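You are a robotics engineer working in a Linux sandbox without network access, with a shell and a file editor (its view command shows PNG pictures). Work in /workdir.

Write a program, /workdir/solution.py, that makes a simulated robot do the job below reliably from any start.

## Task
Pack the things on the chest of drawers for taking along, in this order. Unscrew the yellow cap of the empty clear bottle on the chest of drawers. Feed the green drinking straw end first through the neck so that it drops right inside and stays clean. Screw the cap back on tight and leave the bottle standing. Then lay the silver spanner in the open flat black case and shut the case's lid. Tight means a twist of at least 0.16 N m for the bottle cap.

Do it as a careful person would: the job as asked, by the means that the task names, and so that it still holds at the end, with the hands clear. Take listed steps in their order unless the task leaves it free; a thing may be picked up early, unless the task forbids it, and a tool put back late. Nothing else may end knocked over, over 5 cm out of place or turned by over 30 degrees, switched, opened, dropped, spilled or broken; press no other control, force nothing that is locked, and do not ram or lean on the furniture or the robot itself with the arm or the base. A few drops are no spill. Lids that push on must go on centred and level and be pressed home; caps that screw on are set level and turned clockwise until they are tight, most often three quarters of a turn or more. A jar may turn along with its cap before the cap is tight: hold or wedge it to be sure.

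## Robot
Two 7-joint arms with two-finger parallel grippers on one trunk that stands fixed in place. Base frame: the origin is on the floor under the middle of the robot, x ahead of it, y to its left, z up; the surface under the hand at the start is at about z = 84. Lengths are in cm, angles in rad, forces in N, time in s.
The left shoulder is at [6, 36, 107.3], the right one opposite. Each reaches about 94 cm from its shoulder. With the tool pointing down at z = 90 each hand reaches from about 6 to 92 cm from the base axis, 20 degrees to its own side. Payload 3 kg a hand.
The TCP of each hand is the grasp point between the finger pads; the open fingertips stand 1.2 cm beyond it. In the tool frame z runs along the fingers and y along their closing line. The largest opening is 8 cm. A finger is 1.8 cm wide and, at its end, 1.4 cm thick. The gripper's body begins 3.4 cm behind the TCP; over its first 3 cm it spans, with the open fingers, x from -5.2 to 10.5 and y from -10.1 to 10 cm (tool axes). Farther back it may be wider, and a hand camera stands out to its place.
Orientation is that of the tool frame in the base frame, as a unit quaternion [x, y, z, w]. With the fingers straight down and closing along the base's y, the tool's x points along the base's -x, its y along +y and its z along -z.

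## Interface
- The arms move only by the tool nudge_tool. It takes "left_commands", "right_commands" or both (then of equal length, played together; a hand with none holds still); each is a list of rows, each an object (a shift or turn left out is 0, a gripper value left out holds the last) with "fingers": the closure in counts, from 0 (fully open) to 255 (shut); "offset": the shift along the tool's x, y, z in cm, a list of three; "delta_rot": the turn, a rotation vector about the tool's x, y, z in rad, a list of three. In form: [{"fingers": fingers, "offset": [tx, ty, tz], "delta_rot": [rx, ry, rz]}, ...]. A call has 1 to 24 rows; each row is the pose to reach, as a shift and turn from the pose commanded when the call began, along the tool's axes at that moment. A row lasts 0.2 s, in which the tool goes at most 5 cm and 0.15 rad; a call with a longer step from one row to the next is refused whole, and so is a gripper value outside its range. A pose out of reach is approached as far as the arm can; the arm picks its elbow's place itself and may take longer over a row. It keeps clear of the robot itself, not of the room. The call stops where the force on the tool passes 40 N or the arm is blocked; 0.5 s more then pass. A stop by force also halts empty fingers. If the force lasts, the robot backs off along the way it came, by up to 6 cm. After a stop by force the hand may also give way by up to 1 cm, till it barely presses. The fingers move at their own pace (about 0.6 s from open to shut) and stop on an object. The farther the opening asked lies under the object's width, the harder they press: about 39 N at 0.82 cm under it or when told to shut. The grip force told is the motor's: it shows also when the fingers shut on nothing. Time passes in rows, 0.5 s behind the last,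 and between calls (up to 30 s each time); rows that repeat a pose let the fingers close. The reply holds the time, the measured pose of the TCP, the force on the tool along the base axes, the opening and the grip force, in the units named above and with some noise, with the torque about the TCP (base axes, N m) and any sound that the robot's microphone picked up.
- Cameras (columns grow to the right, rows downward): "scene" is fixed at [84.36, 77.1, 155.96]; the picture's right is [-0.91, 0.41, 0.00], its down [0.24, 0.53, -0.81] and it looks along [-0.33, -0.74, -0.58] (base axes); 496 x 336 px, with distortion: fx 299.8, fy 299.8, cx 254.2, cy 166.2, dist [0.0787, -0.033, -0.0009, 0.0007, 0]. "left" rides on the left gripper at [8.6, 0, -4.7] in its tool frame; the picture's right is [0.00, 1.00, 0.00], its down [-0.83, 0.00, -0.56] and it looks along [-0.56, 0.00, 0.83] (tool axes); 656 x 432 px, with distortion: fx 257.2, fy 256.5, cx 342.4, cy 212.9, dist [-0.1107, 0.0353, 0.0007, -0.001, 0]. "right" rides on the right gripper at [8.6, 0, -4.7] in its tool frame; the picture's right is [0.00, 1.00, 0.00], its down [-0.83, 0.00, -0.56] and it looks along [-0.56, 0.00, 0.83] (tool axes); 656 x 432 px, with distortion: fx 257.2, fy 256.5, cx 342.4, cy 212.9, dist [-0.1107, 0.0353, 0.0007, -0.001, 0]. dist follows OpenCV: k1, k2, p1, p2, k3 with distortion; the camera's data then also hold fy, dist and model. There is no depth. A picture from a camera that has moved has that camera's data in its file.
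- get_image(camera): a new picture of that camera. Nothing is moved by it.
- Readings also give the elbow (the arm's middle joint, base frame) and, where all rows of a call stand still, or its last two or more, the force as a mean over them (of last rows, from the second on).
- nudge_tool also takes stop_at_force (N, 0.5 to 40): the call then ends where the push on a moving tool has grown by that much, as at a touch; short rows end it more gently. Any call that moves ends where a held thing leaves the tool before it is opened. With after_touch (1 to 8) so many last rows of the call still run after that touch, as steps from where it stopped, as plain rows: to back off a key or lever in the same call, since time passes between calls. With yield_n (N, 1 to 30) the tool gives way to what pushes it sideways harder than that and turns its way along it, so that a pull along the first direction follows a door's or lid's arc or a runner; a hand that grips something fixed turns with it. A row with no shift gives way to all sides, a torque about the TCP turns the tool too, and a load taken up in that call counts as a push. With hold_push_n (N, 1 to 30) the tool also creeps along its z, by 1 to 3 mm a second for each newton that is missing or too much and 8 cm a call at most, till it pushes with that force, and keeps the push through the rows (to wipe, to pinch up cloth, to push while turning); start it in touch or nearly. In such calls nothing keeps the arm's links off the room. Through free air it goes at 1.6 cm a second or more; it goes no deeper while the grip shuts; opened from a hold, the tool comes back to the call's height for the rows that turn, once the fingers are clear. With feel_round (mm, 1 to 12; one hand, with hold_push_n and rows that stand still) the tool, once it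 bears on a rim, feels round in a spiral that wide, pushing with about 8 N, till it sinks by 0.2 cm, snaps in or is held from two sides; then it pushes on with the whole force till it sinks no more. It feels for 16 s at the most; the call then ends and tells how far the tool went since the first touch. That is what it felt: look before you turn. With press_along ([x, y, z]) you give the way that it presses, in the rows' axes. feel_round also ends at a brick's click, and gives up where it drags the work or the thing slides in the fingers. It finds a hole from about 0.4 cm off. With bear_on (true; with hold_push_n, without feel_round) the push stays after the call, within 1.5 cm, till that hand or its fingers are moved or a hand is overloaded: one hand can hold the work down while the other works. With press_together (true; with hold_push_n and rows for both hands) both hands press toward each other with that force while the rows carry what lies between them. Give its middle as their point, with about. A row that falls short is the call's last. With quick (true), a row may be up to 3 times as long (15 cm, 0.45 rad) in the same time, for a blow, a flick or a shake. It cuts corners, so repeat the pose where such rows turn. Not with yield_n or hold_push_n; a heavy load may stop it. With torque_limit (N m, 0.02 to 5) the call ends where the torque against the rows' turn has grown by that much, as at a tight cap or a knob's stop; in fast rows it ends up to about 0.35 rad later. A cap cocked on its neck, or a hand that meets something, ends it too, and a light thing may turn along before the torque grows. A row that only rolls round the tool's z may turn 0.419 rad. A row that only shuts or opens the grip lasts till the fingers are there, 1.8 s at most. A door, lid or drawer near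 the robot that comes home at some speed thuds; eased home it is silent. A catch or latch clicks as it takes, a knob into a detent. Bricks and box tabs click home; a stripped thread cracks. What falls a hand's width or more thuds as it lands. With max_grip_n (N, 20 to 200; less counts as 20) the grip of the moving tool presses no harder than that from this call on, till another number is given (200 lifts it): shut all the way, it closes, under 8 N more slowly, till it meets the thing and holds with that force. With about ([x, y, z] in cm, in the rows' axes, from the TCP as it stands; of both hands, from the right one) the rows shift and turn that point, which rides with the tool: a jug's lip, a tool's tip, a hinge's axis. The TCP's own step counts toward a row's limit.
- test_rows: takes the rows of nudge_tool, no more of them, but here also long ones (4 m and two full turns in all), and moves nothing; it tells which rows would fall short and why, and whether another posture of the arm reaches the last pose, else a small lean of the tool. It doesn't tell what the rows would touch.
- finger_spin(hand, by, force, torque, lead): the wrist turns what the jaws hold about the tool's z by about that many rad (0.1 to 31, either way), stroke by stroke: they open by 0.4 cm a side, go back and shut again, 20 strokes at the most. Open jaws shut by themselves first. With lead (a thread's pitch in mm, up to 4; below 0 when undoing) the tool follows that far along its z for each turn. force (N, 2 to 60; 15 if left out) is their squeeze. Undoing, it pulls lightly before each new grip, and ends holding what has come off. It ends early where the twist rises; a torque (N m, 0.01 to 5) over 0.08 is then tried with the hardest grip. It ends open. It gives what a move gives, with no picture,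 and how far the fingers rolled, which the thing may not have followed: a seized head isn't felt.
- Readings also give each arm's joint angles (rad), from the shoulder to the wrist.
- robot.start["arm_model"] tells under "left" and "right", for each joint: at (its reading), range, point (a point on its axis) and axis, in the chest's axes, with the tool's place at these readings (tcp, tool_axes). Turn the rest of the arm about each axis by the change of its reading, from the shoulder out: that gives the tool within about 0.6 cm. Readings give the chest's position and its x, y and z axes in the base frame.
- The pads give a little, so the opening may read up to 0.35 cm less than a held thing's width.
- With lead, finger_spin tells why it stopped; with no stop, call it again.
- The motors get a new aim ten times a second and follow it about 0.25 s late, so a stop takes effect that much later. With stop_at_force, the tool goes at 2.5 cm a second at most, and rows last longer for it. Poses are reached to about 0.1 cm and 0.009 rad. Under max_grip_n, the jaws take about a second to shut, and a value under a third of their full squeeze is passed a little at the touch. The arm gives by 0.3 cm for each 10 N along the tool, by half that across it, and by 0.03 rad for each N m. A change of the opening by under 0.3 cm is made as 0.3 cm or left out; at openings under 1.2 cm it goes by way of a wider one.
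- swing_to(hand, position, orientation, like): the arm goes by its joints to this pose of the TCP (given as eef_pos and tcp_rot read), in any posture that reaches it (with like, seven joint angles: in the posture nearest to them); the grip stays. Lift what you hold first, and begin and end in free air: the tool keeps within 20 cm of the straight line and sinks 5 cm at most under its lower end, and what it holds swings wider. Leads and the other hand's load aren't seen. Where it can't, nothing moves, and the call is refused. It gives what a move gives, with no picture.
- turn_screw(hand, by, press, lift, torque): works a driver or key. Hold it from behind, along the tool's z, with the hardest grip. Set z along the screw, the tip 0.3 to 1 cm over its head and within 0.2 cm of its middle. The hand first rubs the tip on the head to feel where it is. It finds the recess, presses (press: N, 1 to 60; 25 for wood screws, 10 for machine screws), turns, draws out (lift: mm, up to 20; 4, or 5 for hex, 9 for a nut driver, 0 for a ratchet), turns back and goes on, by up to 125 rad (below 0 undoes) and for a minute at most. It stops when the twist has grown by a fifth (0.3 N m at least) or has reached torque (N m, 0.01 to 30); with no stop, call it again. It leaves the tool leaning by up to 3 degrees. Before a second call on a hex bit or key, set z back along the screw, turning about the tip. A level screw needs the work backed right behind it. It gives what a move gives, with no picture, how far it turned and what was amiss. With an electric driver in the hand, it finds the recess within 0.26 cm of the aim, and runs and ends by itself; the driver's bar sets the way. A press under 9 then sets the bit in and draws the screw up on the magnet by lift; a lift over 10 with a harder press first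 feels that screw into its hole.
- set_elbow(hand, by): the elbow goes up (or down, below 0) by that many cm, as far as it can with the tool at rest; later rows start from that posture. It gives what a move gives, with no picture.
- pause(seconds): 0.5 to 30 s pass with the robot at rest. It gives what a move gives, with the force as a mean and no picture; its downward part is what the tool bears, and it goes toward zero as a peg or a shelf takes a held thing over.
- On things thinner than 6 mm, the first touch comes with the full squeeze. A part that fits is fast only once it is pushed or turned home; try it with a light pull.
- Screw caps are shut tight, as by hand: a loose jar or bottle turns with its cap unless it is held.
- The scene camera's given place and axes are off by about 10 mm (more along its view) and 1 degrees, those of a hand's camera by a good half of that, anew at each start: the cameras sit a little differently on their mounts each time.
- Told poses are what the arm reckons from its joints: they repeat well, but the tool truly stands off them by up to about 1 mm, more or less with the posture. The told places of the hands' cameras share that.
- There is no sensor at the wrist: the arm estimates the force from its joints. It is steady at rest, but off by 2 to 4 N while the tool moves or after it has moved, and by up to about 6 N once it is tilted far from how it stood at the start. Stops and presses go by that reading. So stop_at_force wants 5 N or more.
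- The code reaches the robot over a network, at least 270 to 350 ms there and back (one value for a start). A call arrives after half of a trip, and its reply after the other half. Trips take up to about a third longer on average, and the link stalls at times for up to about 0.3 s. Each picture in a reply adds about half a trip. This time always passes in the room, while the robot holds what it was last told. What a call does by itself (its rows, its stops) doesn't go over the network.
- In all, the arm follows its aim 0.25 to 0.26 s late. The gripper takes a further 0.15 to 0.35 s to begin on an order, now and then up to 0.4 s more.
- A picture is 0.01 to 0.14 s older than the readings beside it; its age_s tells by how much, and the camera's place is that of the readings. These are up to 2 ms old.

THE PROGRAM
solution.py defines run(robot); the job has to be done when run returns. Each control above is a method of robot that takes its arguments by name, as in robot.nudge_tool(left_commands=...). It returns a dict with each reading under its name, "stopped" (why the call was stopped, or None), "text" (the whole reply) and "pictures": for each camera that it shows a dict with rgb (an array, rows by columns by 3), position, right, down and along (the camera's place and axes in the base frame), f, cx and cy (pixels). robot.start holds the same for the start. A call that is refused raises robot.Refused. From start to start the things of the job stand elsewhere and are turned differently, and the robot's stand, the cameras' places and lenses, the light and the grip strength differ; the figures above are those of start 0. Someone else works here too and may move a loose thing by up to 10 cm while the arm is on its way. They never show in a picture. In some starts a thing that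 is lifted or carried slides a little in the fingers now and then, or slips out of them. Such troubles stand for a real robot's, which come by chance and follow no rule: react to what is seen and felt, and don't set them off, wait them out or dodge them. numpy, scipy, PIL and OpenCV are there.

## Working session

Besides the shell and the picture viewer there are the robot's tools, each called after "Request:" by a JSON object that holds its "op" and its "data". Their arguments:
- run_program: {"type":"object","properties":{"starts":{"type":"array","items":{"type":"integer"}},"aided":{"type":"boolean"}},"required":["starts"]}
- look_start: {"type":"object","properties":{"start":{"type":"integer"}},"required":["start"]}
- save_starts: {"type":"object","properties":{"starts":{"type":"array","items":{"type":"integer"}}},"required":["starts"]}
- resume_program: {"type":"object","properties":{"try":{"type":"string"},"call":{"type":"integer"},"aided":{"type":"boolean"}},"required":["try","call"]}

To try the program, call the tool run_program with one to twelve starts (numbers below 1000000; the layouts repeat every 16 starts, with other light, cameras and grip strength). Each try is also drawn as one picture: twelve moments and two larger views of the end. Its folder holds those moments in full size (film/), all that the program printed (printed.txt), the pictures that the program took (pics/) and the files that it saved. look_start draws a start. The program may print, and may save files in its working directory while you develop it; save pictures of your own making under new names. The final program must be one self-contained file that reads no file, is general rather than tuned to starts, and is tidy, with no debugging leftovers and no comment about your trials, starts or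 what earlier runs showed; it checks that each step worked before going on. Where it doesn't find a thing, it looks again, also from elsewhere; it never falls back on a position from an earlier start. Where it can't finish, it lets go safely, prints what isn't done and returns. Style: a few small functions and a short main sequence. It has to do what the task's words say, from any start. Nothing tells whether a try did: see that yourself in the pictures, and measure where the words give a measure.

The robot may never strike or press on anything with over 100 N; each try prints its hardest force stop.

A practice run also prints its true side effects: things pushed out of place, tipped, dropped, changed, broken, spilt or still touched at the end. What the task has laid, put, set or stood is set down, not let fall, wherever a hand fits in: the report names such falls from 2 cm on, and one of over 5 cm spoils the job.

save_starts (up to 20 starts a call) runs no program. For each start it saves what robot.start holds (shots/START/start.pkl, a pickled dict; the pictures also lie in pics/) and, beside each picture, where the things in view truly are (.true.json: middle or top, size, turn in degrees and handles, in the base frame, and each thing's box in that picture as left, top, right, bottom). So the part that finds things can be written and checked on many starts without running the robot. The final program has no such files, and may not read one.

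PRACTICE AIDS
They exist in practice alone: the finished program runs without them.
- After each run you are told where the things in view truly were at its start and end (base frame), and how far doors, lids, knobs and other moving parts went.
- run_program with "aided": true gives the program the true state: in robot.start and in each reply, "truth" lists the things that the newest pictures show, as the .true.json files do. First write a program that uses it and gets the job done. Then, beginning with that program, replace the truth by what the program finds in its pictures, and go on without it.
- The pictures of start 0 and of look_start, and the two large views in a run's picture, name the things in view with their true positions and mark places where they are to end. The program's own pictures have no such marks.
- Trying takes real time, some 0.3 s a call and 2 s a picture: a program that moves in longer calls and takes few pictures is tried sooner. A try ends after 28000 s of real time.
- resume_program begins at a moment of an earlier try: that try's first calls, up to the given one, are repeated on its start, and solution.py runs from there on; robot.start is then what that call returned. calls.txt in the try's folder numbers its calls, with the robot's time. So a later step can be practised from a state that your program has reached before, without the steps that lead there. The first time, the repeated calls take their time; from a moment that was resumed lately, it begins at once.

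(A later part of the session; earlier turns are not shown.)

```bash
cd /workdir && ls -la . src dev && cat src/a_geo.py
```

```text
.:
total 72
drwxr-xr-x  8 agent agent  4096 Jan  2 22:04 .
drwxr-xr-x 22 root  root   4096 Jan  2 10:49 ..
drwxr-xr-x  2 agent agent  4096 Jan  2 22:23 dev
drwxr-xr-x  2 agent agent  4096 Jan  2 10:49 pics
drwxr-xr-x 29 agent agent  4096 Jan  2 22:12 runs
drwxr-xr-x 18 agent agent  4096 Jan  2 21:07 shots
-rw-r--r--  1 agent agent 34487 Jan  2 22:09 solution.py
drwxr-xr-x  2 agent agent  4096 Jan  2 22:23 src
drwxr-xr-x  3 agent agent  4096 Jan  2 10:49 start0

dev:
total 15628
drwxr-xr-x 2 agent agent    4096 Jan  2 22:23 .
drwxr-xr-x 8 agent agent    4096 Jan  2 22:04 ..
-rwxr-xr-x 1 agent agent     201 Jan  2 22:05 build.sh
-rw-r--r-- 1 agent agent    1091 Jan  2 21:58 c1.py
-rw-r--r-- 1 agent agent     766 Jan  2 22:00 c2.py
-rw-r--r-- 1 agent agent    3300 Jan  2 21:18 cal.py
-rw-r--r-- 1 agent agent     745 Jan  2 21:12 common.py
-rw-r--r-- 1 agent agent    2215 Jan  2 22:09 dbg.py
-rw-r--r-- 1 agent agent    1402 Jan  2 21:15 e1.py
-rw-r--r-- 1 agent agent    1269 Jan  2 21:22 e2.py
-rw-r--r-- 1 agent agent    3064 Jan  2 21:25 e3.py
-rw-r--r-- 1 agent agent     801 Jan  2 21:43 e4.py
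-rw-r--r-- 1 agent agent     919 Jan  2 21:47 e5.py
-rw-r--r-- 1 agent agent    2449 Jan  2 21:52 e6.py
-rw-r--r-- 1 agent agent    2217 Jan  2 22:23 fake.py
-rw-r--r-- 1 agent agent    2024 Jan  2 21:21 kin.py
-rw-r--r-- 1 agent agent 2841746 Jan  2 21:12 lay.png
-rw-r--r-- 1 agent agent    1453 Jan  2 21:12 lay.py
-rw-r--r-- 1 agent agent    3227 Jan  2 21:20 lib0.py
-rw-r--r-- 1 agent agent    1497 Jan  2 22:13 logs.py
-rw-r--r-- 1 agent agent 4757623 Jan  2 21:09 m0.png
-rw-r--r-- 1 agent agent 1169502 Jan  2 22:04 m1.png
-rw-r--r-- 1 agent agent 1140889 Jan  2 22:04 m2.png
-rw-r--r-- 1 agent agent 4482179 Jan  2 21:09 m3.png
-rw-r--r-- 1 agent agent     528 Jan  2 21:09 mont.py
-rw-r--r-- 1 agent agent    3698 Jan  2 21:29 plan.py
-rw-r--r-- 1 agent agent 1463193 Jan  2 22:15 s.png
-rw-r--r-- 1 agent agent     847 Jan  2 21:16 sheet.py
-rw-r--r-- 1 agent agent     917 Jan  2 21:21 t1.py
-rw-r--r-- 1 agent agent    1152 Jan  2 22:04 t_chest.py
-rw-r--r-- 1 agent agent     393 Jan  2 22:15 t_cue.py
-rw-r--r-- 1 agent agent     454 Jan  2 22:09 t_dbg.py
-rw-r--r-- 1 agent agent    1396 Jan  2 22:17 t_det.py
-rw-r--r-- 1 agent agent    1054 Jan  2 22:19 t_det2.py
-rw-r--r-- 1 agent agent     858 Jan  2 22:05 t_survey.py
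-rw-r--r-- 1 agent agent     909 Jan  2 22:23 t_ways.py
-rw-r--r-- 1 agent agent     641 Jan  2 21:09 tab.py
-rw-r--r-- 1 agent agent     128 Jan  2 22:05 x_survey.py
-rw-r--r-- 1 agent agent    1943 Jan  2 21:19 z.py

src:
total 60
drwxr-xr-x 2 agent agent  4096 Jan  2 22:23 .
drwxr-xr-x 8 agent agent  4096 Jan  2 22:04 ..
-rw-r--r-- 1 agent agent  9228 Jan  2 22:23 a_geo.py
-rw-r--r-- 1 agent agent  9729 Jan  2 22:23 b_arm.py
-rw-r--r-- 1 agent agent 11726 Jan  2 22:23 c_see.py
-rw-r--r-- 1 agent agent  6176 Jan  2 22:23 d_cell.py
-rw-r--r-- 1 agent agent  6103 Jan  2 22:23 e_ways.py
"""Put a straw into a bottle and a spanner into a case, with two arms.

The left hand holds the bottle while the right one works the cap. Lengths are in cm, in the base frame.
The place of a thing on the chest of drawers is (x, y, heading).
"""
import itertools
from collections import namedtuple
from functools import cached_property, partial

import cv2
import numpy as np
from scipy.ndimage import map_coordinates
from scipy.optimize import least_squares
from scipy.spatial.transform import Rotation as Rot

UP = np.array([0., 0., 1.])
RNG = np.random.default_rng(0)

TOP = 84.0
CHEST = np.array([22.2, 39.5])
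CASE = np.array([9.5, 6.25])
RIM, LID_LENGTH, LID_DEPTH, LID_OPEN = TOP + 3.4, 12.5, 1.5, np.radians(115)
NECK, CAP = TOP + 22.4, TOP + 21.95
STRAW_LENGTH, SPANNER_LENGTH = 21.4, 13.9
FINGERTIP = 1.2


class Trouble(Exception):
    """A step did not go as it should."""


def check(condition, words):
    if not condition:
        raise Trouble(words)


# ---------------------------------------------------------------- geometry

def norm(v):
    return np.linalg.norm(v, axis=-1)


def unit(v):
    return np.asarray(v, float) / norm(v)[..., None]


def flat(heading):
    return np.stack([np.cos(heading), np.sin(heading), 0. * heading], -1)


def bearing(v):
    return np.arctan2(v[..., 1], v[..., 0])


def at(place, z):
    return np.array([place[0], place[1], z])


def frame(z, x):
    """Axes with this z, and with their x as near to the given one as can be."""
    y = unit(np.cross(z, x))
    z = unit(z) + 0 * y
    return np.stack([np.cross(y, z), y, z], -1)


def yawed(heading):
    return frame(UP, flat(heading))


def turned(axis, angle):
    return Rot.from_rotvec(np.multiply(axis, angle)).as_matrix()


def pose(pos, rot):
    matrix = np.eye(4)
    matrix[:3, 3], matrix[:3, :3] = pos, rot
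    return matrix


def shifted(poses, by):
    return poses + pose(by, np.eye(3)) - np.eye(4)


def stand(place):
    """Takes poses from a thing's own frame to the base frame."""
    return pose(at(place, 0), yawed(place[2]))


def leaning(heading, lean):
    """Tool axes: the fingers lean from straight down toward a heading, with the camera behind and below them."""
    return frame(np.sin(lean) * flat(heading) - np.cos(lean) * UP, -np.cos(lean) * flat(heading) - np.sin(lean) * UP)


def grid(*values):
    return np.array(list(itertools.product(*values)), float)


def placed(points, places):
    """Where the (x, y) points of a model lie when it stands at each of these places."""
    x, y, heading = np.moveaxis(places, -1, 0)[..., None]
    c, s = np.cos(heading), np.sin(heading)
    return np.stack([x + c * points[:, 0] - s * points[:, 1], y + s * points[:, 0] + c * points[:, 1]], -1)


def climb(score, starts, step, keep=6, rounds=14, tries=40):
    """Improve the best starts by ever smaller random steps; gives the best result and its score."""
    values = np.concatenate([score(part) for part in np.array_split(starts, 1 + len(starts) // 4000)])
    best = starts[np.argsort(-values)[:keep]]
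    for shrink in .75 ** np.arange(rounds):
        noise = RNG.normal(size=(len(best), tries, starts.shape[1]))
        noise[:, 0] = 0
        trial = best[:, None] + shrink * np.multiply(step, noise)
        values = score(trial.reshape(-1, starts.shape[1])).reshape(len(best), tries)
        best = trial[np.arange(len(best)), values.argmax(1)]
    return best[values.max(1).argmax()], values.max()


# ---------------------------------------------------------------- shapes of the things

def solid(centre, half=(0, 0, 0), radius=0., axes=np.eye(3)):
    """A box, grown all round by a radius."""
    return np.array(centre, float), np.array(half, float), radius, axes


def gap(centres, radii, solids):
    """The least distance between a set of balls and the solids."""
    least = np.full(centres.shape[:-2], 99.)
    for centre, half, radius, axes in solids:
        over = np.abs((centres - centre) @ axes) - half
        distance = norm(np.maximum(over, 0)) + np.minimum(over.max(-1), 0)
        least = np.minimum(least, (distance - radii - radius).min(-1))
    return least


def chest_solids(place):
    """The chest, the wall behind it and the hooks high on that wall."""
    axes = yawed(place[2])
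    wall = at(place, 0) + (CHEST[0] + 2) * axes[:, 0]
    return [solid(at(place, TOP / 2), (*CHEST, TOP / 2), 0, axes),
            solid(wall + axes @ [50, 0, 100], (50, 200, 200), 0, axes),
            solid(wall + 141 * UP, (7, 200, 7), 0, axes)]


def fan_solids(place):
    """The fan's foot and head, and the socket on the wall near it."""
    axes = yawed(place[2])
    return [solid(at(place, TOP), (7, 7, 1), 4, axes), solid(at(place, TOP + 26.5), radius=18),
            solid(at(place, TOP + 20) + 21 * axes[:, 0], (4.5, 23, 5), 0, axes)]


def bottle_solids(place):
    return [solid(at(place, TOP + 8.5), (0, 0, 8), 3.2), solid(at(place, NECK - 3), (0, 0, 2), 1.7)]


def lid_frame(place, angle):
    """The middle of the hinge, and axes along the hinge, out to the lid's edge and into the lid."""
    along, back, _ = yawed(place[2]).T
    out = np.sin(angle) * UP - np.cos(angle) * back
    return at(place, RIM) + 6.4 * back, np.stack([along, out, np.cross(along, out)], -1)


def lid_solids(place, angle):
    hinge, axes = lid_frame(place, angle)
    return [solid(hinge + axes @ [0, LID_LENGTH / 2, -LID_DEPTH / 2], (CASE[0], LID_LENGTH / 2, LID_DEPTH / 2), 0, axes)]


def tray_solids(place):
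    axes = yawed(place[2])
    walls = [((side * (CASE[0] - .2), 0, 0), (.2, CASE[1], 3.4)) for side in (1, -1)]
    walls += [((0, side * (CASE[1] - .2), 0), (CASE[0], .2, 3.4)) for side in (1, -1)]
    return [solid(at(place, TOP) + axes @ centre, half, 0, axes) for centre, half in walls]


def rod_solids(place, length, radius):
    return [solid(at(place, TOP), (length / 2, 0, 0), radius, yawed(place[2]))]


TRUNK = [solid((0, 0, 110), (0, 0, 50), 6), solid((4, 0, 70), (14, 50, 4))]
HAND = np.array([(0, y, z, 2.15) for y in np.linspace(-8.2, 8.2, 7) for z in (-5.5, -8.6)]
                + [(-4.2, 0, -6.2, 2.1), (9.3, 0, -6.3, 2.5), (5.5, 0, -8.3, 1.4), (0, 7, -12.5, 2.5),
                   (0, -7, -12.5, 2.5), (0, 0, -13.5, 4.8), (0, 0, -19, 5), (0, 0, -25, 5)])
LINK_RADII = np.array([9, 10, 7, 6.5, 5, 5, 5, 5.5, 5.5])


def finger_balls(width):
    return np.array([(0, side * (width / 2 + r), z, r) for side in (1, -1) for z, r in ((.45, .72), (-1, 1), (-2.5, 1.25))])


def carried(balls, poses):
    """Centres and radii of balls that ride with a tool."""
    return poses[..., None, :3, 3] + balls[:, :3] @ poses[..., :3, :3].swapaxes(-1, -2), balls[:, 3]


# ---------------------------------------------------------------- kinematics

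class Chain:
    """The joints of an arm; every method takes many postures at once."""

    def __init__(self, model, origin):
        self.rest = np.array(model['at'])
        self.low, self.high = np.array(model['range']).T
        self.points = np.array([*model['point'], model['tcp']]) + origin
        self.axes = unit(np.array(model['axis']))
        self.tool = Rot.from_matrix(np.transpose(model['tool_axes'])).as_matrix()
        self.skew = np.cross(np.eye(3), self.axes[:, None])

    def forward(self, q):
        """The tool's pose, and the joints' points and axes."""
        change = (q - self.rest)[..., None, None]
        turns = np.eye(3) + np.sin(change) * self.skew + (1 - np.cos(change)) * (self.skew @ self.skew)
        rot, pos, points, axes = np.eye(3), self.points[0] + np.zeros(q.shape[:-1] + (3,)), [], []
        for i, link in enumerate(np.diff(self.points, axis=0)):
            rot = rot @ turns[..., i, :, :]
            points.append(pos)
            axes.append(rot @ self.axes[i])
            pos = pos + rot @ link
        tool = np.eye(4) + np.zeros(q.shape[:-1] + (1, 1))
        tool[..., :3, 3], tool[..., :3, :3] = pos, rot @ self.tool
        return tool, np.stack(points, -2), np.stack(axes, -2)

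    def inverse(self, poses, q, steps, margin):
        """Postures near q for these tool poses, and which of them get there."""
        for _ in range(steps):
            tool, points, axes = self.forward(q)
            turn = Rot.from_matrix(poses[..., :3, :3] @ tool[:, :3, :3].swapaxes(1, 2)).as_rotvec()
            error = np.hstack([(poses - tool)[:, :3, 3] / 30, turn])
            jacobian = np.concatenate([np.cross(axes, tool[:, None, :3, 3] - points) / 30, axes], -1)
            aim = error * np.minimum(1, .5 / (norm(error) + 1e-9))[:, None]
            move = jacobian @ np.linalg.solve(jacobian.swapaxes(1, 2) @ jacobian + 2e-3 * np.eye(6), aim[..., None])
            q = np.clip(q + move[..., 0], self.low + margin, self.high - margin)
        return q, norm(error) < 5e-3

    def link_balls(self, q):
        tool, points, axes = self.forward(q)
        shoulder, elbow, wrist, side = points[..., 0, :], points[..., 3, :], points[..., 5, :], axes[..., 5, :]
        back = unit(elbow - wrist)
        forearm = [wrist + b * back + s * side for b, s in ((28, 0), (20, 0), (16, 8), (8, 8), (0, 8), (0, 0))]
        return np.stack([(shoulder + elbow) / 2, elbow, *forearm, (wrist + tool[..., :3, :] @ [0, 0, -20.7, 1]) / 2], -2), LINK_RADII
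```

```bash
cd /workdir && cat src/b_arm.py
```

```text
# ---------------------------------------------------------------- arms

NOTHING = np.zeros((0, 4))
Choice = namedtuple('Choice', 'index postures room')


class Arm:
    def __init__(self, cell, side):
        self.cell, self.side = cell, side
        self.chain = Chain(cell.read['arm_model'][side], np.array(cell.read['chest position']))
        self.shoulder = self.chain.points[1]
        self.mount = np.zeros(6)
        self.holds, self.load = None, NOTHING

    def reading(self, name):
        return np.array(self.cell.read[f'{self.side}_{name}'])

    pos = property(lambda self: self.reading('eef_pos'))
    pose = property(lambda self: pose(self.pos, Rot.from_quat(self.reading('tcp_rot')).as_matrix()))
    q = property(lambda self: self.reading('joint angles'))
    width = property(lambda self: float(self.reading('width')))

    def balls(self, q):
        """Balls that cover the arm and its hand in this posture."""
        hand = carried(np.vstack([HAND, finger_balls(self.width)]), self.chain.forward(q)[0])
        return [np.concatenate(parts) for parts in zip(hand, self.chain.link_balls(q))]

    def solids(self, q):
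        return [solid(centre, radius=radius) for centre, radius in zip(*self.balls(q))]

    def reaches(self, poses):
        local = np.einsum('...i,...ij->...j', self.shoulder - poses[..., :3, 3], poses[..., :3, :3])
        return np.hypot(local[..., 2] + 21, norm(local[..., :2]) - 8.8) < 71.3

    def hand_room(self, poses, solids, fingers):
        """The room round the hand; the fingers and their load need less of it."""
        body = gap(*carried(HAND, poses), [*solids, solid(self.shoulder - 15 * UP, (0, 0, 15), 10)])
        tips = gap(*carried(fingers, poses), solids)
        return np.minimum(body, np.where(tips < 0, tips, tips + 2))

    def plan(self, paths, costs, solids, width, enough=3.):
        """Choose one of many tool paths, and postures for it; None if none can be followed."""
        index = np.flatnonzero(self.reaches(paths).all(1))
        room = np.zeros(len(paths))
        room[index] = np.minimum(self.hand_room(paths[index], solids, finger_balls(width)).min(1), enough)
        index = np.array([i for i in np.argsort(costs - room) if room[i] > .2][:90], int)
        if not len(index):
            return None
        seeds = self.chain.rest + RNG.normal(size=(max(5, 60 // len(index)), len(index), 7)) * [.7, .5, .7, .5, 1.5, .8, 1.5]
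        seeds[0] = self.q
        index = np.tile(index, len(seeds))
        q, reached = self.chain.inverse(paths[index, 0], seeds.reshape(-1, 7), 45, .15)
        postures = [q]
        for k in range(1, paths.shape[1]):
            q, good = self.chain.inverse(paths[index, k], q, 8, .05)
            postures.append(q)
            reached &= good
        postures = np.stack(postures, 1)
        room = np.minimum(room[index], gap(*self.chain.link_balls(postures), solids).min(1))
        slack = np.minimum(postures - self.chain.low, self.chain.high - postures).min((1, 2))
        effort = .25 * np.abs(postures[:, 0] - self.q).sum(1) + .3 * np.abs(postures[:, 0] - self.chain.rest)[:, :5].sum(1)
        score = np.where(reached & (room > .2), room + 6 * np.minimum(slack, .4) - effort - costs[index], -np.inf)
        best = score.argmax()
        return Choice(index[best], postures[best], room[best]) if np.isfinite(score[best]) else None

    def route(self, goal, solids):
        """Postures from here to the goal, and those among them at which the way bends."""
        start, fingers = self.q, np.vstack([finger_balls(self.width), self.load])

        def postures(ways):
            knots = np.clip(ways.reshape(-1, 2, 7), self.chain.low + .1, self.chain.high - .1).swapaxes(0, 1)
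            knots = [start + 0 * knots[0], *knots, goal + 0 * knots[0]]
            return np.concatenate([knots[0][:, None]] + [np.linspace(a, b, 9, axis=1)[:, 1:] for a, b in zip(knots, knots[1:])], 1)

        def room(q):
            return np.minimum(self.hand_room(self.chain.forward(q)[0], solids, fingers), gap(*self.chain.link_balls(q), solids))

        def lack(q):
            free = room(q)
            need = np.minimum(free[:, :1] + 5 * norm(q - start), free[:, -1:] + 5 * norm(q - goal)).clip(max=3.5)
            outside = self.cell.overhang(self.chain.forward(q)[0][..., :3, 3]) * bool(self.holds)
            return np.maximum(need - free, 0).max(1) + .2 * (outside.max(1) - outside[:, [0, -1]].max(1))

        def score(ways):
            q = postures(ways)
            return -lack(q) - .6 * norm(np.diff(q, axis=1)).sum(1)

        straight = np.linspace(start, goal, 4)[1:3].reshape(1, 14)
        if lack(postures(straight))[0] < .5:
            return postures(straight)[0], [24]
        for count in (80, 300, 600):
            bends = RNG.normal(size=(count, 7)) * np.linspace(0, .6 + count / 600, count)[:, None]
            way = postures(climb(score, straight + np.tile(bends, 2), .2, keep=2 + count // 150, rounds=5, tries=16)[0])
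            free = room(way)[0]
            if free.min() > min(free[0], free[-1], 1.5) - .5:
                return way[0], [8, 16, 24]
        raise Trouble(f'there is no free way for the {self.side} arm')

    def travel(self, goal):
        """Go through free air to a posture, by the joints where the arm agrees, else in short straight lines."""
        if np.abs(goal - self.q).max() < .02:
            return
        postures, bends = self.route(goal, self.cell.solids(self))
        here = 0
        while here < bends[-1]:
            bend = min(k for k in bends if k > here)
            for here in sorted({min(here + n, bend) for n in (24, 12, 6, 3)}, reverse=True):
                if self.swing(postures[here]):
                    break
            else:
                self.move(self.chain.forward(postures[here])[0])

    def swing(self, q):
        tool = self.chain.forward(q)[0]
        try:
            reply = self.cell.call('swing_to', hand=self.side, position=tool[:3, 3].tolist(),
                                   orientation=Rot.from_matrix(tool[:3, :3]).as_quat().tolist(), like=q.tolist())
        except self.cell.robot.Refused:
            return False
        check(not reply['stopped'], reply['stopped'])
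        return True

    def move(self, *path, step=2.5, fingers=None, **options):
        """Go in straight lines through these poses; gives the last reply."""
        poses = []
        for a, b in zip([self.pose, *path], path):
            shift, turn = (b - a)[:3, 3], Rot.from_matrix(b[:3, :3] @ a[:3, :3].T).as_rotvec()
            shares = np.linspace(0, 1, int(max(norm(shift) / step, norm(turn) / .12)) + 2)[1:]
            poses += [pose(a[:3, 3] + share * shift, turned(turn, share) @ a[:3, :3]) for share in shares]
        grip = {} if fingers is None else {'fingers': fingers}
        for first in range(0, len(poses), 24):
            rows = [{'offset': row[:3, 3].tolist(), 'delta_rot': Rot.from_matrix(row[:3, :3]).as_rotvec().tolist(), **grip}
                    for row in np.linalg.inv(self.pose) @ poses[first:first + 24]]
            reply = self.cell.call('nudge_tool', **{f'{self.side}_commands': rows}, **options)
            if reply['stopped']:
                check('stop_at_force' in options and 'force' in reply['stopped'], reply['stopped'])
                break
        return reply

    def lift(self, by, **options):
        return self.move(shifted(self.pose, by * UP), **options)

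    def touch(self, depth, force=5):
        """Go down slowly; tells whether something was met on the way."""
        return bool(self.lift(-depth, step=.2, stop_at_force=force)['stopped'])

    def grip(self, closure, force=200):
        self.cell.call('nudge_tool', **{f'{self.side}_commands': [{'fingers': closure}]}, max_grip_n=force)
        return self.width

    def release(self, closure=0):
        self.holds, self.load = None, NOTHING
        self.grip(closure)

    def picture(self):
        return self.cell.picture(self.side)

    def look(self, target, side=0., rise=1.1, roll=0., distance=36., avoid=()):
        """Bring the camera to about this side of a point, height angle, roll and distance, and take a picture."""
        wish = np.array([bearing(self.shoulder - target) + side, rise, roll, distance])
        misses = RNG.normal(size=(300, 4)) * np.linspace(0, 2.5, 300)[:, None]
        paths = np.array([[camera_pose(target, *view)] for view in wish + misses * [.4, .17, .4, distance / 10]])
        costs = 2.5 * norm(misses) + .5 * self.cell.overhang(paths[:, 0, :3, 3]) * bool(self.holds)
        choice = self.plan(paths, costs, [*self.cell.solids(self), *avoid], self.width, enough=4)
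        check(choice, f'there is no place for the {self.side} camera')
        self.travel(choice.postures[0])
        return self.picture()

    def park(self):
        """Get out of the other arm's way."""
        places = grid((20, 30), (40, 50, 60), (128, 138), (-.8, 0, .8))
        paths = np.array([[pose((x, y * np.sign(self.shoulder[1]), z), leaning(heading, 0.))] for x, y, z, heading in places])
        if norm(paths[:, 0, :3, 3] - self.pos).min() > 2:
            choice = self.plan(paths, .1 * (places[:, 0] - places[:, 1]), self.cell.solids(self), self.width, enough=10)
            check(choice, f'there is no place to park the {self.side} arm')
            self.travel(choice.postures[0])


def camera_pose(target, heading, rise, roll, distance):
    """The tool pose in which the hand's camera looks at a point."""
    camera = leaning(heading + np.pi, np.pi / 2 - rise)
    rot = turned(camera[:, 2], roll) @ camera @ frame(np.array([-.56, 0, .83]), np.array([1., 0, 0])).T
    return pose(target - distance * camera[:, 2] - rot @ [8.6, 0, -4.7], rot)
```

```bash
cd /workdir && cat src/c_see.py src/d_cell.py
```

```text
# ---------------------------------------------------------------- pictures

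def ramp(value, low, high):
    return np.clip((value - low) / (high - low), 0, 1)


class View:
    """A picture with its camera; mount is the camera's turn and shift from where it is said to sit."""

    def __init__(self, picture, mount, robot_balls):
        self.rgb, self.mount, self.robot_balls = picture['rgb'], mount, robot_balls
        self.told_eye = np.array(picture['position'])
        self.told_axes = Rot.from_matrix(np.transpose([picture['right'], picture['down'], picture['along']])).as_matrix()
        self.lens = np.array([[picture['f'], 0, picture['cx']], [0, picture['fy'], picture['cy']], [0, 0, 1]])
        self.dist = np.array(picture['dist'])
        self.wood = np.array([62., 51., 47.])
        self.cues = {}

    eye = property(lambda self: self.told_eye + self.told_axes @ self.mount[3:])
    axes = property(lambda self: self.told_axes @ turned(self.mount[:3], 1))

    def pixels(self, points):
        local = (points - self.eye) @ self.axes
        xy = local[..., :2] / np.maximum(local[..., 2:], .1)
        square = np.minimum((xy ** 2).sum(-1, keepdims=True), 4)
        k1, k2, p1, p2 = self.dist[:4]
        xy = xy * (1 + k1 * square + k2 * square ** 2 + 2 * (xy @ [p2, p1])[..., None]) + square * [p2, p1]
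        return xy * self.lens.diagonal()[:2] + self.lens[:2, 2]

    def own_rays(self, pixels):
        xy = cv2.undistortPointsIter(np.float64(pixels).reshape(-1, 1, 2), self.lens, self.dist, None, None, (3, 30, 1e-6))
        return unit(np.insert(xy[:, 0], 2, 1, axis=1))

    def rays(self, cue):
        """Directions in which a cue shows."""
        rows, columns = np.nonzero(self.cue(cue) > .5)
        return self.own_rays(np.c_[columns, rows]) @ self.axes.T if len(rows) else np.zeros((0, 3))

    def sample(self, image, points):
        return map_coordinates(image, np.moveaxis(self.pixels(points), -1, 0)[::-1], order=1)

    @cached_property
    def free(self):
        """1 where the robot is not in the picture."""
        height, width = self.rgb.shape[:2]
        rays = self.own_rays(grid(np.arange(1.5, height, 4), np.arange(1.5, width, 4))[:, ::-1]) @ self.told_axes.T
        toward, radii = self.robot_balls[0] - self.told_eye, self.robot_balls[1] + .3
        outside = norm(toward) > radii + 1
        hidden = (rays @ toward[outside].T > np.sqrt(norm(toward[outside]) ** 2 - radii[outside] ** 2)).any(1)
        return cv2.resize(np.float32(~hidden).reshape(height // 4, width // 4), (width, height))

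    @cached_property
    def features(self):
        grey = cv2.createCLAHE(3, (6, 4)).apply(cv2.cvtColor(self.rgb, cv2.COLOR_RGB2GRAY))
        sift = cv2.SIFT_create(1500, contrastThreshold=.015, enable_precise_upscale=True)
        points, marks = sift.detectAndCompute(grey, np.uint8(self.free > .9))
        return self.own_rays([p.pt for p in points]), np.sqrt(marks / marks.sum(1, keepdims=True))

    def learn_wood(self, chest):
        """Take the colour of the chest's top in this picture as the measure of all colours."""
        points = np.insert(placed(grid(np.arange(-21, 21), np.arange(-38, 38)), chest), 2, TOP, axis=1)
        points = points[self.sample(self.free * self.cue('brown'), points) > .5]
        if len(points) > 100:
            self.wood = np.array([np.median(self.sample(np.float32(self.rgb[..., i]), points)) for i in range(3)])
        self.cues = {}

    def cue(self, name):
        if name not in self.cues:
            smooth = cv2.GaussianBlur(np.float32(self.rgb), (0, 0), 1.5 if name in ('brown', 'black') else .6)
            self.cues[name] = np.float32(CUES[name](*np.log((smooth + 4) / (self.wood + 4)).transpose(2, 0, 1)))
        return self.cues[name]


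CUES = {
    'brown': lambda r, g, b: ramp(r - b, -.2, -.1) * ramp(r - b, .4, .3) * ramp(g, .7, .4) * ramp(g, -.7, -.5),
    'blue': lambda r, g, b: ramp(b - r, .4, .7),
    'white': lambda r, g, b: ramp(np.minimum(r, b), .3, .7),
    'black': lambda r, g, b: ramp(r, -.1, -.4) * ramp(b - r, .7, .5) * ramp(b - r, .07, .19),
    'yellow': lambda r, g, b: ramp(np.minimum(r, g) - b, .35, .65) * ramp(r - g, .45, .3),
    'green': lambda r, g, b: ramp(g - np.maximum(r, b), .15, .45),
    'steel': lambda r, g, b: np.maximum(ramp(b - r, .08, .4), ramp(b, .15, .7)) * ramp(g - np.maximum(r, b), .25, .1),
    'pale': lambda r, g, b: (r + g) / 2,
}


def calibrate(views):
    """The mount that makes the rays to the same marks in a hand's pictures meet."""
    pairs = []
    for (i, a), (j, b) in itertools.combinations(enumerate(views), 2):
        for best, second in cv2.BFMatcher().knnMatch(a.features[1], b.features[1], k=2):
            if best.distance < .8 * second.distance:
                pairs.append((i, j, a.features[0][best.queryIdx], b.features[0][best.trainIdx]))
    check(len(pairs) > 50, 'the pictures have too little in common')
    first, second, rays_a, rays_b = map(np.array, zip(*pairs))
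    told_axes, told_eyes = np.array([v.told_axes for v in views]), np.array([v.told_eye for v in views])

    def misses(mount):
        axes, eyes = told_axes @ turned(mount[:3], 1), told_eyes + told_axes @ mount[3:]
        a, b = np.einsum('nij,nj->ni', axes[first], rays_a), np.einsum('nij,nj->ni', axes[second], rays_b)
        base = unit(eyes[second] - eyes[first])
        return 257 * (np.cross(base, a) * b).sum(1) / np.hypot(norm(np.cross(base, a)), norm(np.cross(base, b)))

    mount, usual = np.zeros(6), np.array([.01] * 3 + [1] * 3)
    for pixels in (8, 3, 1, .5):
        near = np.abs(misses(mount)) < 4 * pixels
        fit = least_squares(lambda m: np.r_[misses(m)[near], .3 * m / usual], mount, loss='cauchy', f_scale=pixels, x_scale=usual)
        mount = fit.x
    return mount, (.5 * np.sqrt(np.linalg.inv(fit.jac.T @ fit.jac).diagonal()) / usual).max()


# ---------------------------------------------------------------- finding things

def layer(views, cue, z, ticks):
    """What the views show of a cue on a level plane, sharp and blurred."""
    points = np.stack([*np.meshgrid(*ticks, indexing='ij'), np.full((len(ticks[0]), len(ticks[1])), z)], -1)
    total, seen = .003, .01
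    for view in views:
        shown = cv2.remap(np.dstack([view.cue(cue) * view.free, view.free]), np.float32(view.pixels(points)), None, cv2.INTER_LINEAR)
        total, seen = total + shown[..., 0], seen + shown[..., 1]
    return total / seen, cv2.GaussianBlur(total / seen, (0, 0), 3)


def match_flat(model, fine, views, places):
    """The place, and its score, at which a level model fits the views best.

    A model is a list of (cue, height, groups of points, weight); of each, the group that shows the cue most counts.
    """
    reach = max(norm(part[2][0]).max() for part in model)
    low, high = places[:, :2].min(0) - reach - 3, places[:, :2].max(0) + reach + 3
    ticks = [np.arange(a, b, fine) for a, b in zip(low, high)]
    layers = {key: layer(views, *key, ticks) for key in {part[:2] for part in model}}

    def score(blurred, trial):
        def shown(image, points):
            return map_coordinates(image, np.moveaxis(placed(points, trial) - low, -1, 0) / fine, order=1, mode='nearest').mean(-1)

        return sum(weight * np.max([shown(layers[cue, z][blurred], points) for points in groups], 0)
                   for cue, z, groups, weight in model)

    return refine(score, places, fine * np.array([3, 3, 3 / reach]))


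def refine(score, places, step):
    """Search first with the blurred score, then near its best place with the sharp one."""
    rough = climb(partial(score, True), places, 1.5 * step, rounds=6, tries=25)[0]
    return climb(partial(score, False), rough + step * RNG.normal(size=(150, 3)), step / 2, keep=2, rounds=9)


def outline(half, count):
    along = np.linspace(-1, 1, count)
    return np.vstack([grid(along, (-1, 1)), grid((-1, 1), along[1:-1])]) * half


def ring(radius, count=16):
    return radius * flat(np.arange(count) * 2 * np.pi / count)[:, :2]


def rod_model(cue, length, shaft, head, flank):
    along, end = np.linspace(-1, 1, 13) * (length / 2 - 2), length / 2 * np.array([1, -1])
    parts = [([grid(along, (-shaft, shaft))], .7), ([grid(along[::2], (side,)) for side in (-flank, flank)], -.7),
             ([grid(np.outer(end, 1 - np.array([.6, 1.4, 2.4]) / length).ravel(), (-head, head))], .3),
             ([grid(end * (1 + .8 / length), (-head, head))], -.3)]
    return [(cue, TOP + .35, groups, weight) for groups, weight in parts]


CHEST_MODEL = [('brown', TOP, [outline(CHEST - 1, 12)], 1), ('brown', TOP, [outline(CHEST + 1, 12)], -.7),
               ('brown', TOP, [grid(range(-18, 19, 6), range(-35, 36, 7))], 3),
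               ('blue', TOP, [grid(CHEST[0] + np.array([3, 6]), range(-36, 37, 8))], 1)]
FAN_MODEL = [('white', TOP + 2, [np.vstack([ring(9), ring(5, 8)])], 1), ('white', TOP + 2, [ring(13)], -.6)]
STRAW_MODEL = rod_model('green', STRAW_LENGTH, .12, .12, .9)
SPANNER_MODEL = rod_model('steel', SPANNER_LENGTH, .3, .75, 1.6)
BOTTLE_PROFILE = np.array([(2.5, 3.15), (4, 3.15), (6, 3.15), (8.5, 3.15), (10.5, 3.03), (12, 3.03), (14, 3.17), (15.5, 3.17),
                           (16.8, 3), (18, 2.7), (19, 2.25), (19.8, 1.7)])
BOX_EDGES = np.array([p for p in grid(*[(-1, -.4, .4, 1)] * 2, (-1, 1)) if np.abs(p[:2]).max() == 1])


def bottle_score(views, blurred, places):
    """How much paler it is just inside the bottle's outline than just outside."""
    height, radius = BOTTLE_PROFILE.T
    slope = np.gradient(radius, height)
    total, seen = 0, 6
    for view in views:
        toward = view.eye[:2] - places[:, :2]
        cosine = (radius + slope * (view.eye[2] - TOP - height)) / norm(toward)[:, None]
        around = bearing(toward)[:, None] + np.multiply.outer([1, -1], np.arccos(np.clip(cosine, -1, 1)))
        edge = places[:, None] * [1, 1, 0] + radius[:, None] * flat(around) + (TOP + height)[:, None] * UP
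        outward = (.5 if blurred else .12) * unit(flat(around) - slope[:, None] * UP)
        weight = view.sample(view.free, edge) * (np.abs(cosine) < 1)
        step = np.tanh(2.5 * (view.sample(view.cue('pale'), edge - outward) - view.sample(view.cue('pale'), edge + outward)))
        total, seen = total + (weight * np.maximum(step, -.3 * step)).sum((0, 2)), seen + weight.sum((0, 2))
    return total / seen


def case_score(views, lid, blurred, places):
    """How much blacker it is just inside the case's outline than just outside."""
    boxes = [solid((0, 0, TOP + 1.7), (*CASE, 1.7)), *lid_solids(np.zeros(3), lid)]
    margin = 1.2 if blurred else .3
    inner = np.vstack([centre + (BOX_EDGES * np.maximum(half - margin, 0)) @ axes.T for centre, half, _, axes in boxes])
    outer = np.vstack([centre + (BOX_EDGES * (half + margin)) @ axes.T for centre, half, _, axes in boxes])
    rot, origin = yawed(places[:, 2]), places * [1, 1, 0]
    totals, seen = np.zeros((2, len(places))), np.full((2, len(places)), 3.)
    for view in views:
        eye = np.einsum('ni,nij->nj', view.eye - origin, rot)[:, None]
        beside = True
        for centre, half, _, axes in boxes:
            start, way = (eye - centre) @ axes, (outer - eye) @ axes + 1e-9
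            spread = (half + margin / 2) / np.abs(way)
            beside = beside & ((-start / way - spread).max(-1) > (-start / way + spread).min(-1))
        for i, (points, counts) in enumerate(((inner, 1), (outer, beside))):
            points = origin[:, None] + points @ rot.swapaxes(1, 2)
            weight = view.sample(view.free, points) * counts
            totals[i] += (weight * (view.sample(view.cue('black'), points) - .5)).sum(1)
            seen[i] += weight.sum(1)
    return totals[0] / seen[0] - totals[1] / seen[1]


# ---------------------------------------------------------------- the work place

SURE = {'bottle': .4, 'straw': .45, 'spanner': .42, 'case': .45}
SURVEY = [(0, .75, 0, 38), (.8, .95, 0, 38), (0, 1.4, .8, 42), (0, 1.15, 0, 33), (0, 1.4, -.8, 42), (-.8, .95, 0, 38)]


class Cell:
    """The robot, its latest readings, and the places where the things were last seen."""

    def __init__(self, robot):
        self.robot, self.read = robot, dict(robot.start)
        self.arms = self.left, self.right = Arm(self, 'left'), Arm(self, 'right')
        self.mounts = {'left': self.left.mount, 'right': self.right.mount, 'scene': np.zeros(6)}
        self.places, self.lid, self.sounds = {}, LID_OPEN, ''

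    def call(self, control, **arguments):
        reply = getattr(self.robot, control)(**arguments)
        self.read.update(reply)
        self.sounds += str(reply.get('heard', ''))
        return reply

    def view(self, camera, reply):
        balls = [np.concatenate(parts) for parts in zip(*(arm.balls(arm.q) for arm in self.arms))]
        view = View(reply['pictures'][camera], self.mounts[camera], balls)
        if 'chest' in self.places:
            view.learn_wood(self.places['chest'])
        return view

    def picture(self, camera):
        return self.view(camera, self.call('get_image', camera=camera))

    def things(self, *skip):
        shapes = {'chest': chest_solids, 'fan': fan_solids, 'bottle': bottle_solids,
                  'unseen': lambda place: [solid(at(place, TOP), (*CHEST, 23), 0, yawed(place[2]))],
                  'straw': lambda place: rod_solids(place, STRAW_LENGTH, .7),
                  'spanner': lambda place: rod_solids(place, SPANNER_LENGTH - 2, 1),
                  'case': lambda place: tray_solids(place) + lid_solids(place, self.lid) * ('lid' not in skip)}
        skip += tuple(arm.holds for arm in self.arms if arm.holds != 'bottle')
        return [part for name, shape in shapes.items() if name in self.places and name not in skip
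                for part in shape(self.places[name])]

    def solids(self, arm, *skip):
        other = self.other(arm)
        return self.things(*skip) + TRUNK + other.solids(other.q) * (other.side not in skip)

    def other(self, arm):
        return self.right if arm is self.left else self.left

    def overhang(self, points, margin=4.):
        """How far points lie outside the chest's top, less a margin."""
        chest = self.places['chest']
        local = (points[..., :2] - chest[:2]) @ yawed(chest[2])[:2, :2]
        return norm(np.maximum(np.abs(local) - CHEST + margin, 0))

    def anywhere(self, spacing, headings=(0,)):
        """Places all over the chest's top."""
        local = grid(np.arange(1 - CHEST[0], CHEST[0], spacing), np.arange(1 - CHEST[1], CHEST[1], spacing), headings)
        return np.c_[placed(local, self.places['chest']), local[:, 2]]

    def match(self, name, views, reach=None):
        """Where the views show a thing, and how surely: anywhere on the top, or within reach of its last place."""
        spacing, headings = {'bottle': (.8, [0]), 'case': (3, range(0, 360, 15))}.get(name, (1.2, range(0, 180, 9)))
        places = self.anywhere(spacing, np.radians(headings))
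        if reach is not None:
            last = self.places[name]
            places = np.vstack([last, places[norm(places[:, :2] - last[:2]) < reach]])
        if name == 'bottle':
            return refine(partial(bottle_score, views), places, np.array([.3, .3, 0]))
        if name == 'case':
            return refine(partial(case_score, views, self.lid), places, np.array([.8, .8, .08]))
        return match_flat({'straw': STRAW_MODEL, 'spanner': SPANNER_MODEL}[name], .15, views, places)

    def search(self, arm, name, views=()):
        """Find a thing anywhere on the top, looking from one side after another until it is seen for sure."""
        views = list(views)
        for wish in [*SURVEY[3:], *SURVEY[:3], None]:
            if len(views) > 1:
                place, score = self.match(name, views)
                if score > SURE[name]:
                    self.places[name] = place
                    return
            check(wish, f'the {name} is not to be seen')
            views.append(arm.look(at(self.places.get(name, self.places['chest']), TOP), *wish))

    def still_there(self, arm, name, views=None):
        """Look at a thing again and correct its place; False if it has moved or the arm had to go and search."""
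        views = views or [arm.picture()]
        place, score = self.match(name, views, 0)
        if score > .7 * SURE[name] and norm(place[:2] - self.places[name][:2]) < 1.5:
            self.places[name] = place
            return True
        place, score = self.match(name, views, 13)
        if score > SURE[name]:
            self.places[name] = place
        if score <= SURE[name] or name == 'case':
            self.search(arm, name, views)
        return False


def find_furniture(cell, views):
    places = grid(range(10, 101, 4), range(-70, 71, 4), np.radians(range(-96, 97, 6)))
    chest, score = match_flat(CHEST_MODEL, .5, views, places)
    check(score > 2, 'the chest of drawers is not in view')
    for view in views:
        view.learn_wood(chest)
    cell.places.update(chest=chest, unseen=chest)
    cell.places['fan'] = at(match_flat(FAN_MODEL, .5, views, cell.anywhere(2))[0], chest[2])


def survey(cell):
    """Look over the chest with each hand, set its camera right, and find the things."""
    first = {camera: cell.picture(camera) for camera in cell.mounts}
    find_furniture(cell, list(first.values()))
    views = []
    for arm in (cell.right, cell.left):
        cell.other(arm).park()
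        away = at(cell.places['chest'] - arm.shoulder, 0)
        target = at(arm.shoulder, TOP) + min(norm(away) - 8, 80) * unit(away)
        own = [first[arm.side]] + [arm.look(target, *wish) for wish in SURVEY]
        arm.mount[:], doubt = calibrate(own)
        check(doubt < .5, f'the {arm.side} camera could not be set right')
        views += own
    find_furniture(cell, views)
    for name in SURE:
        cell.search(cell.left, name, views)
    del cell.places['unseen']
```

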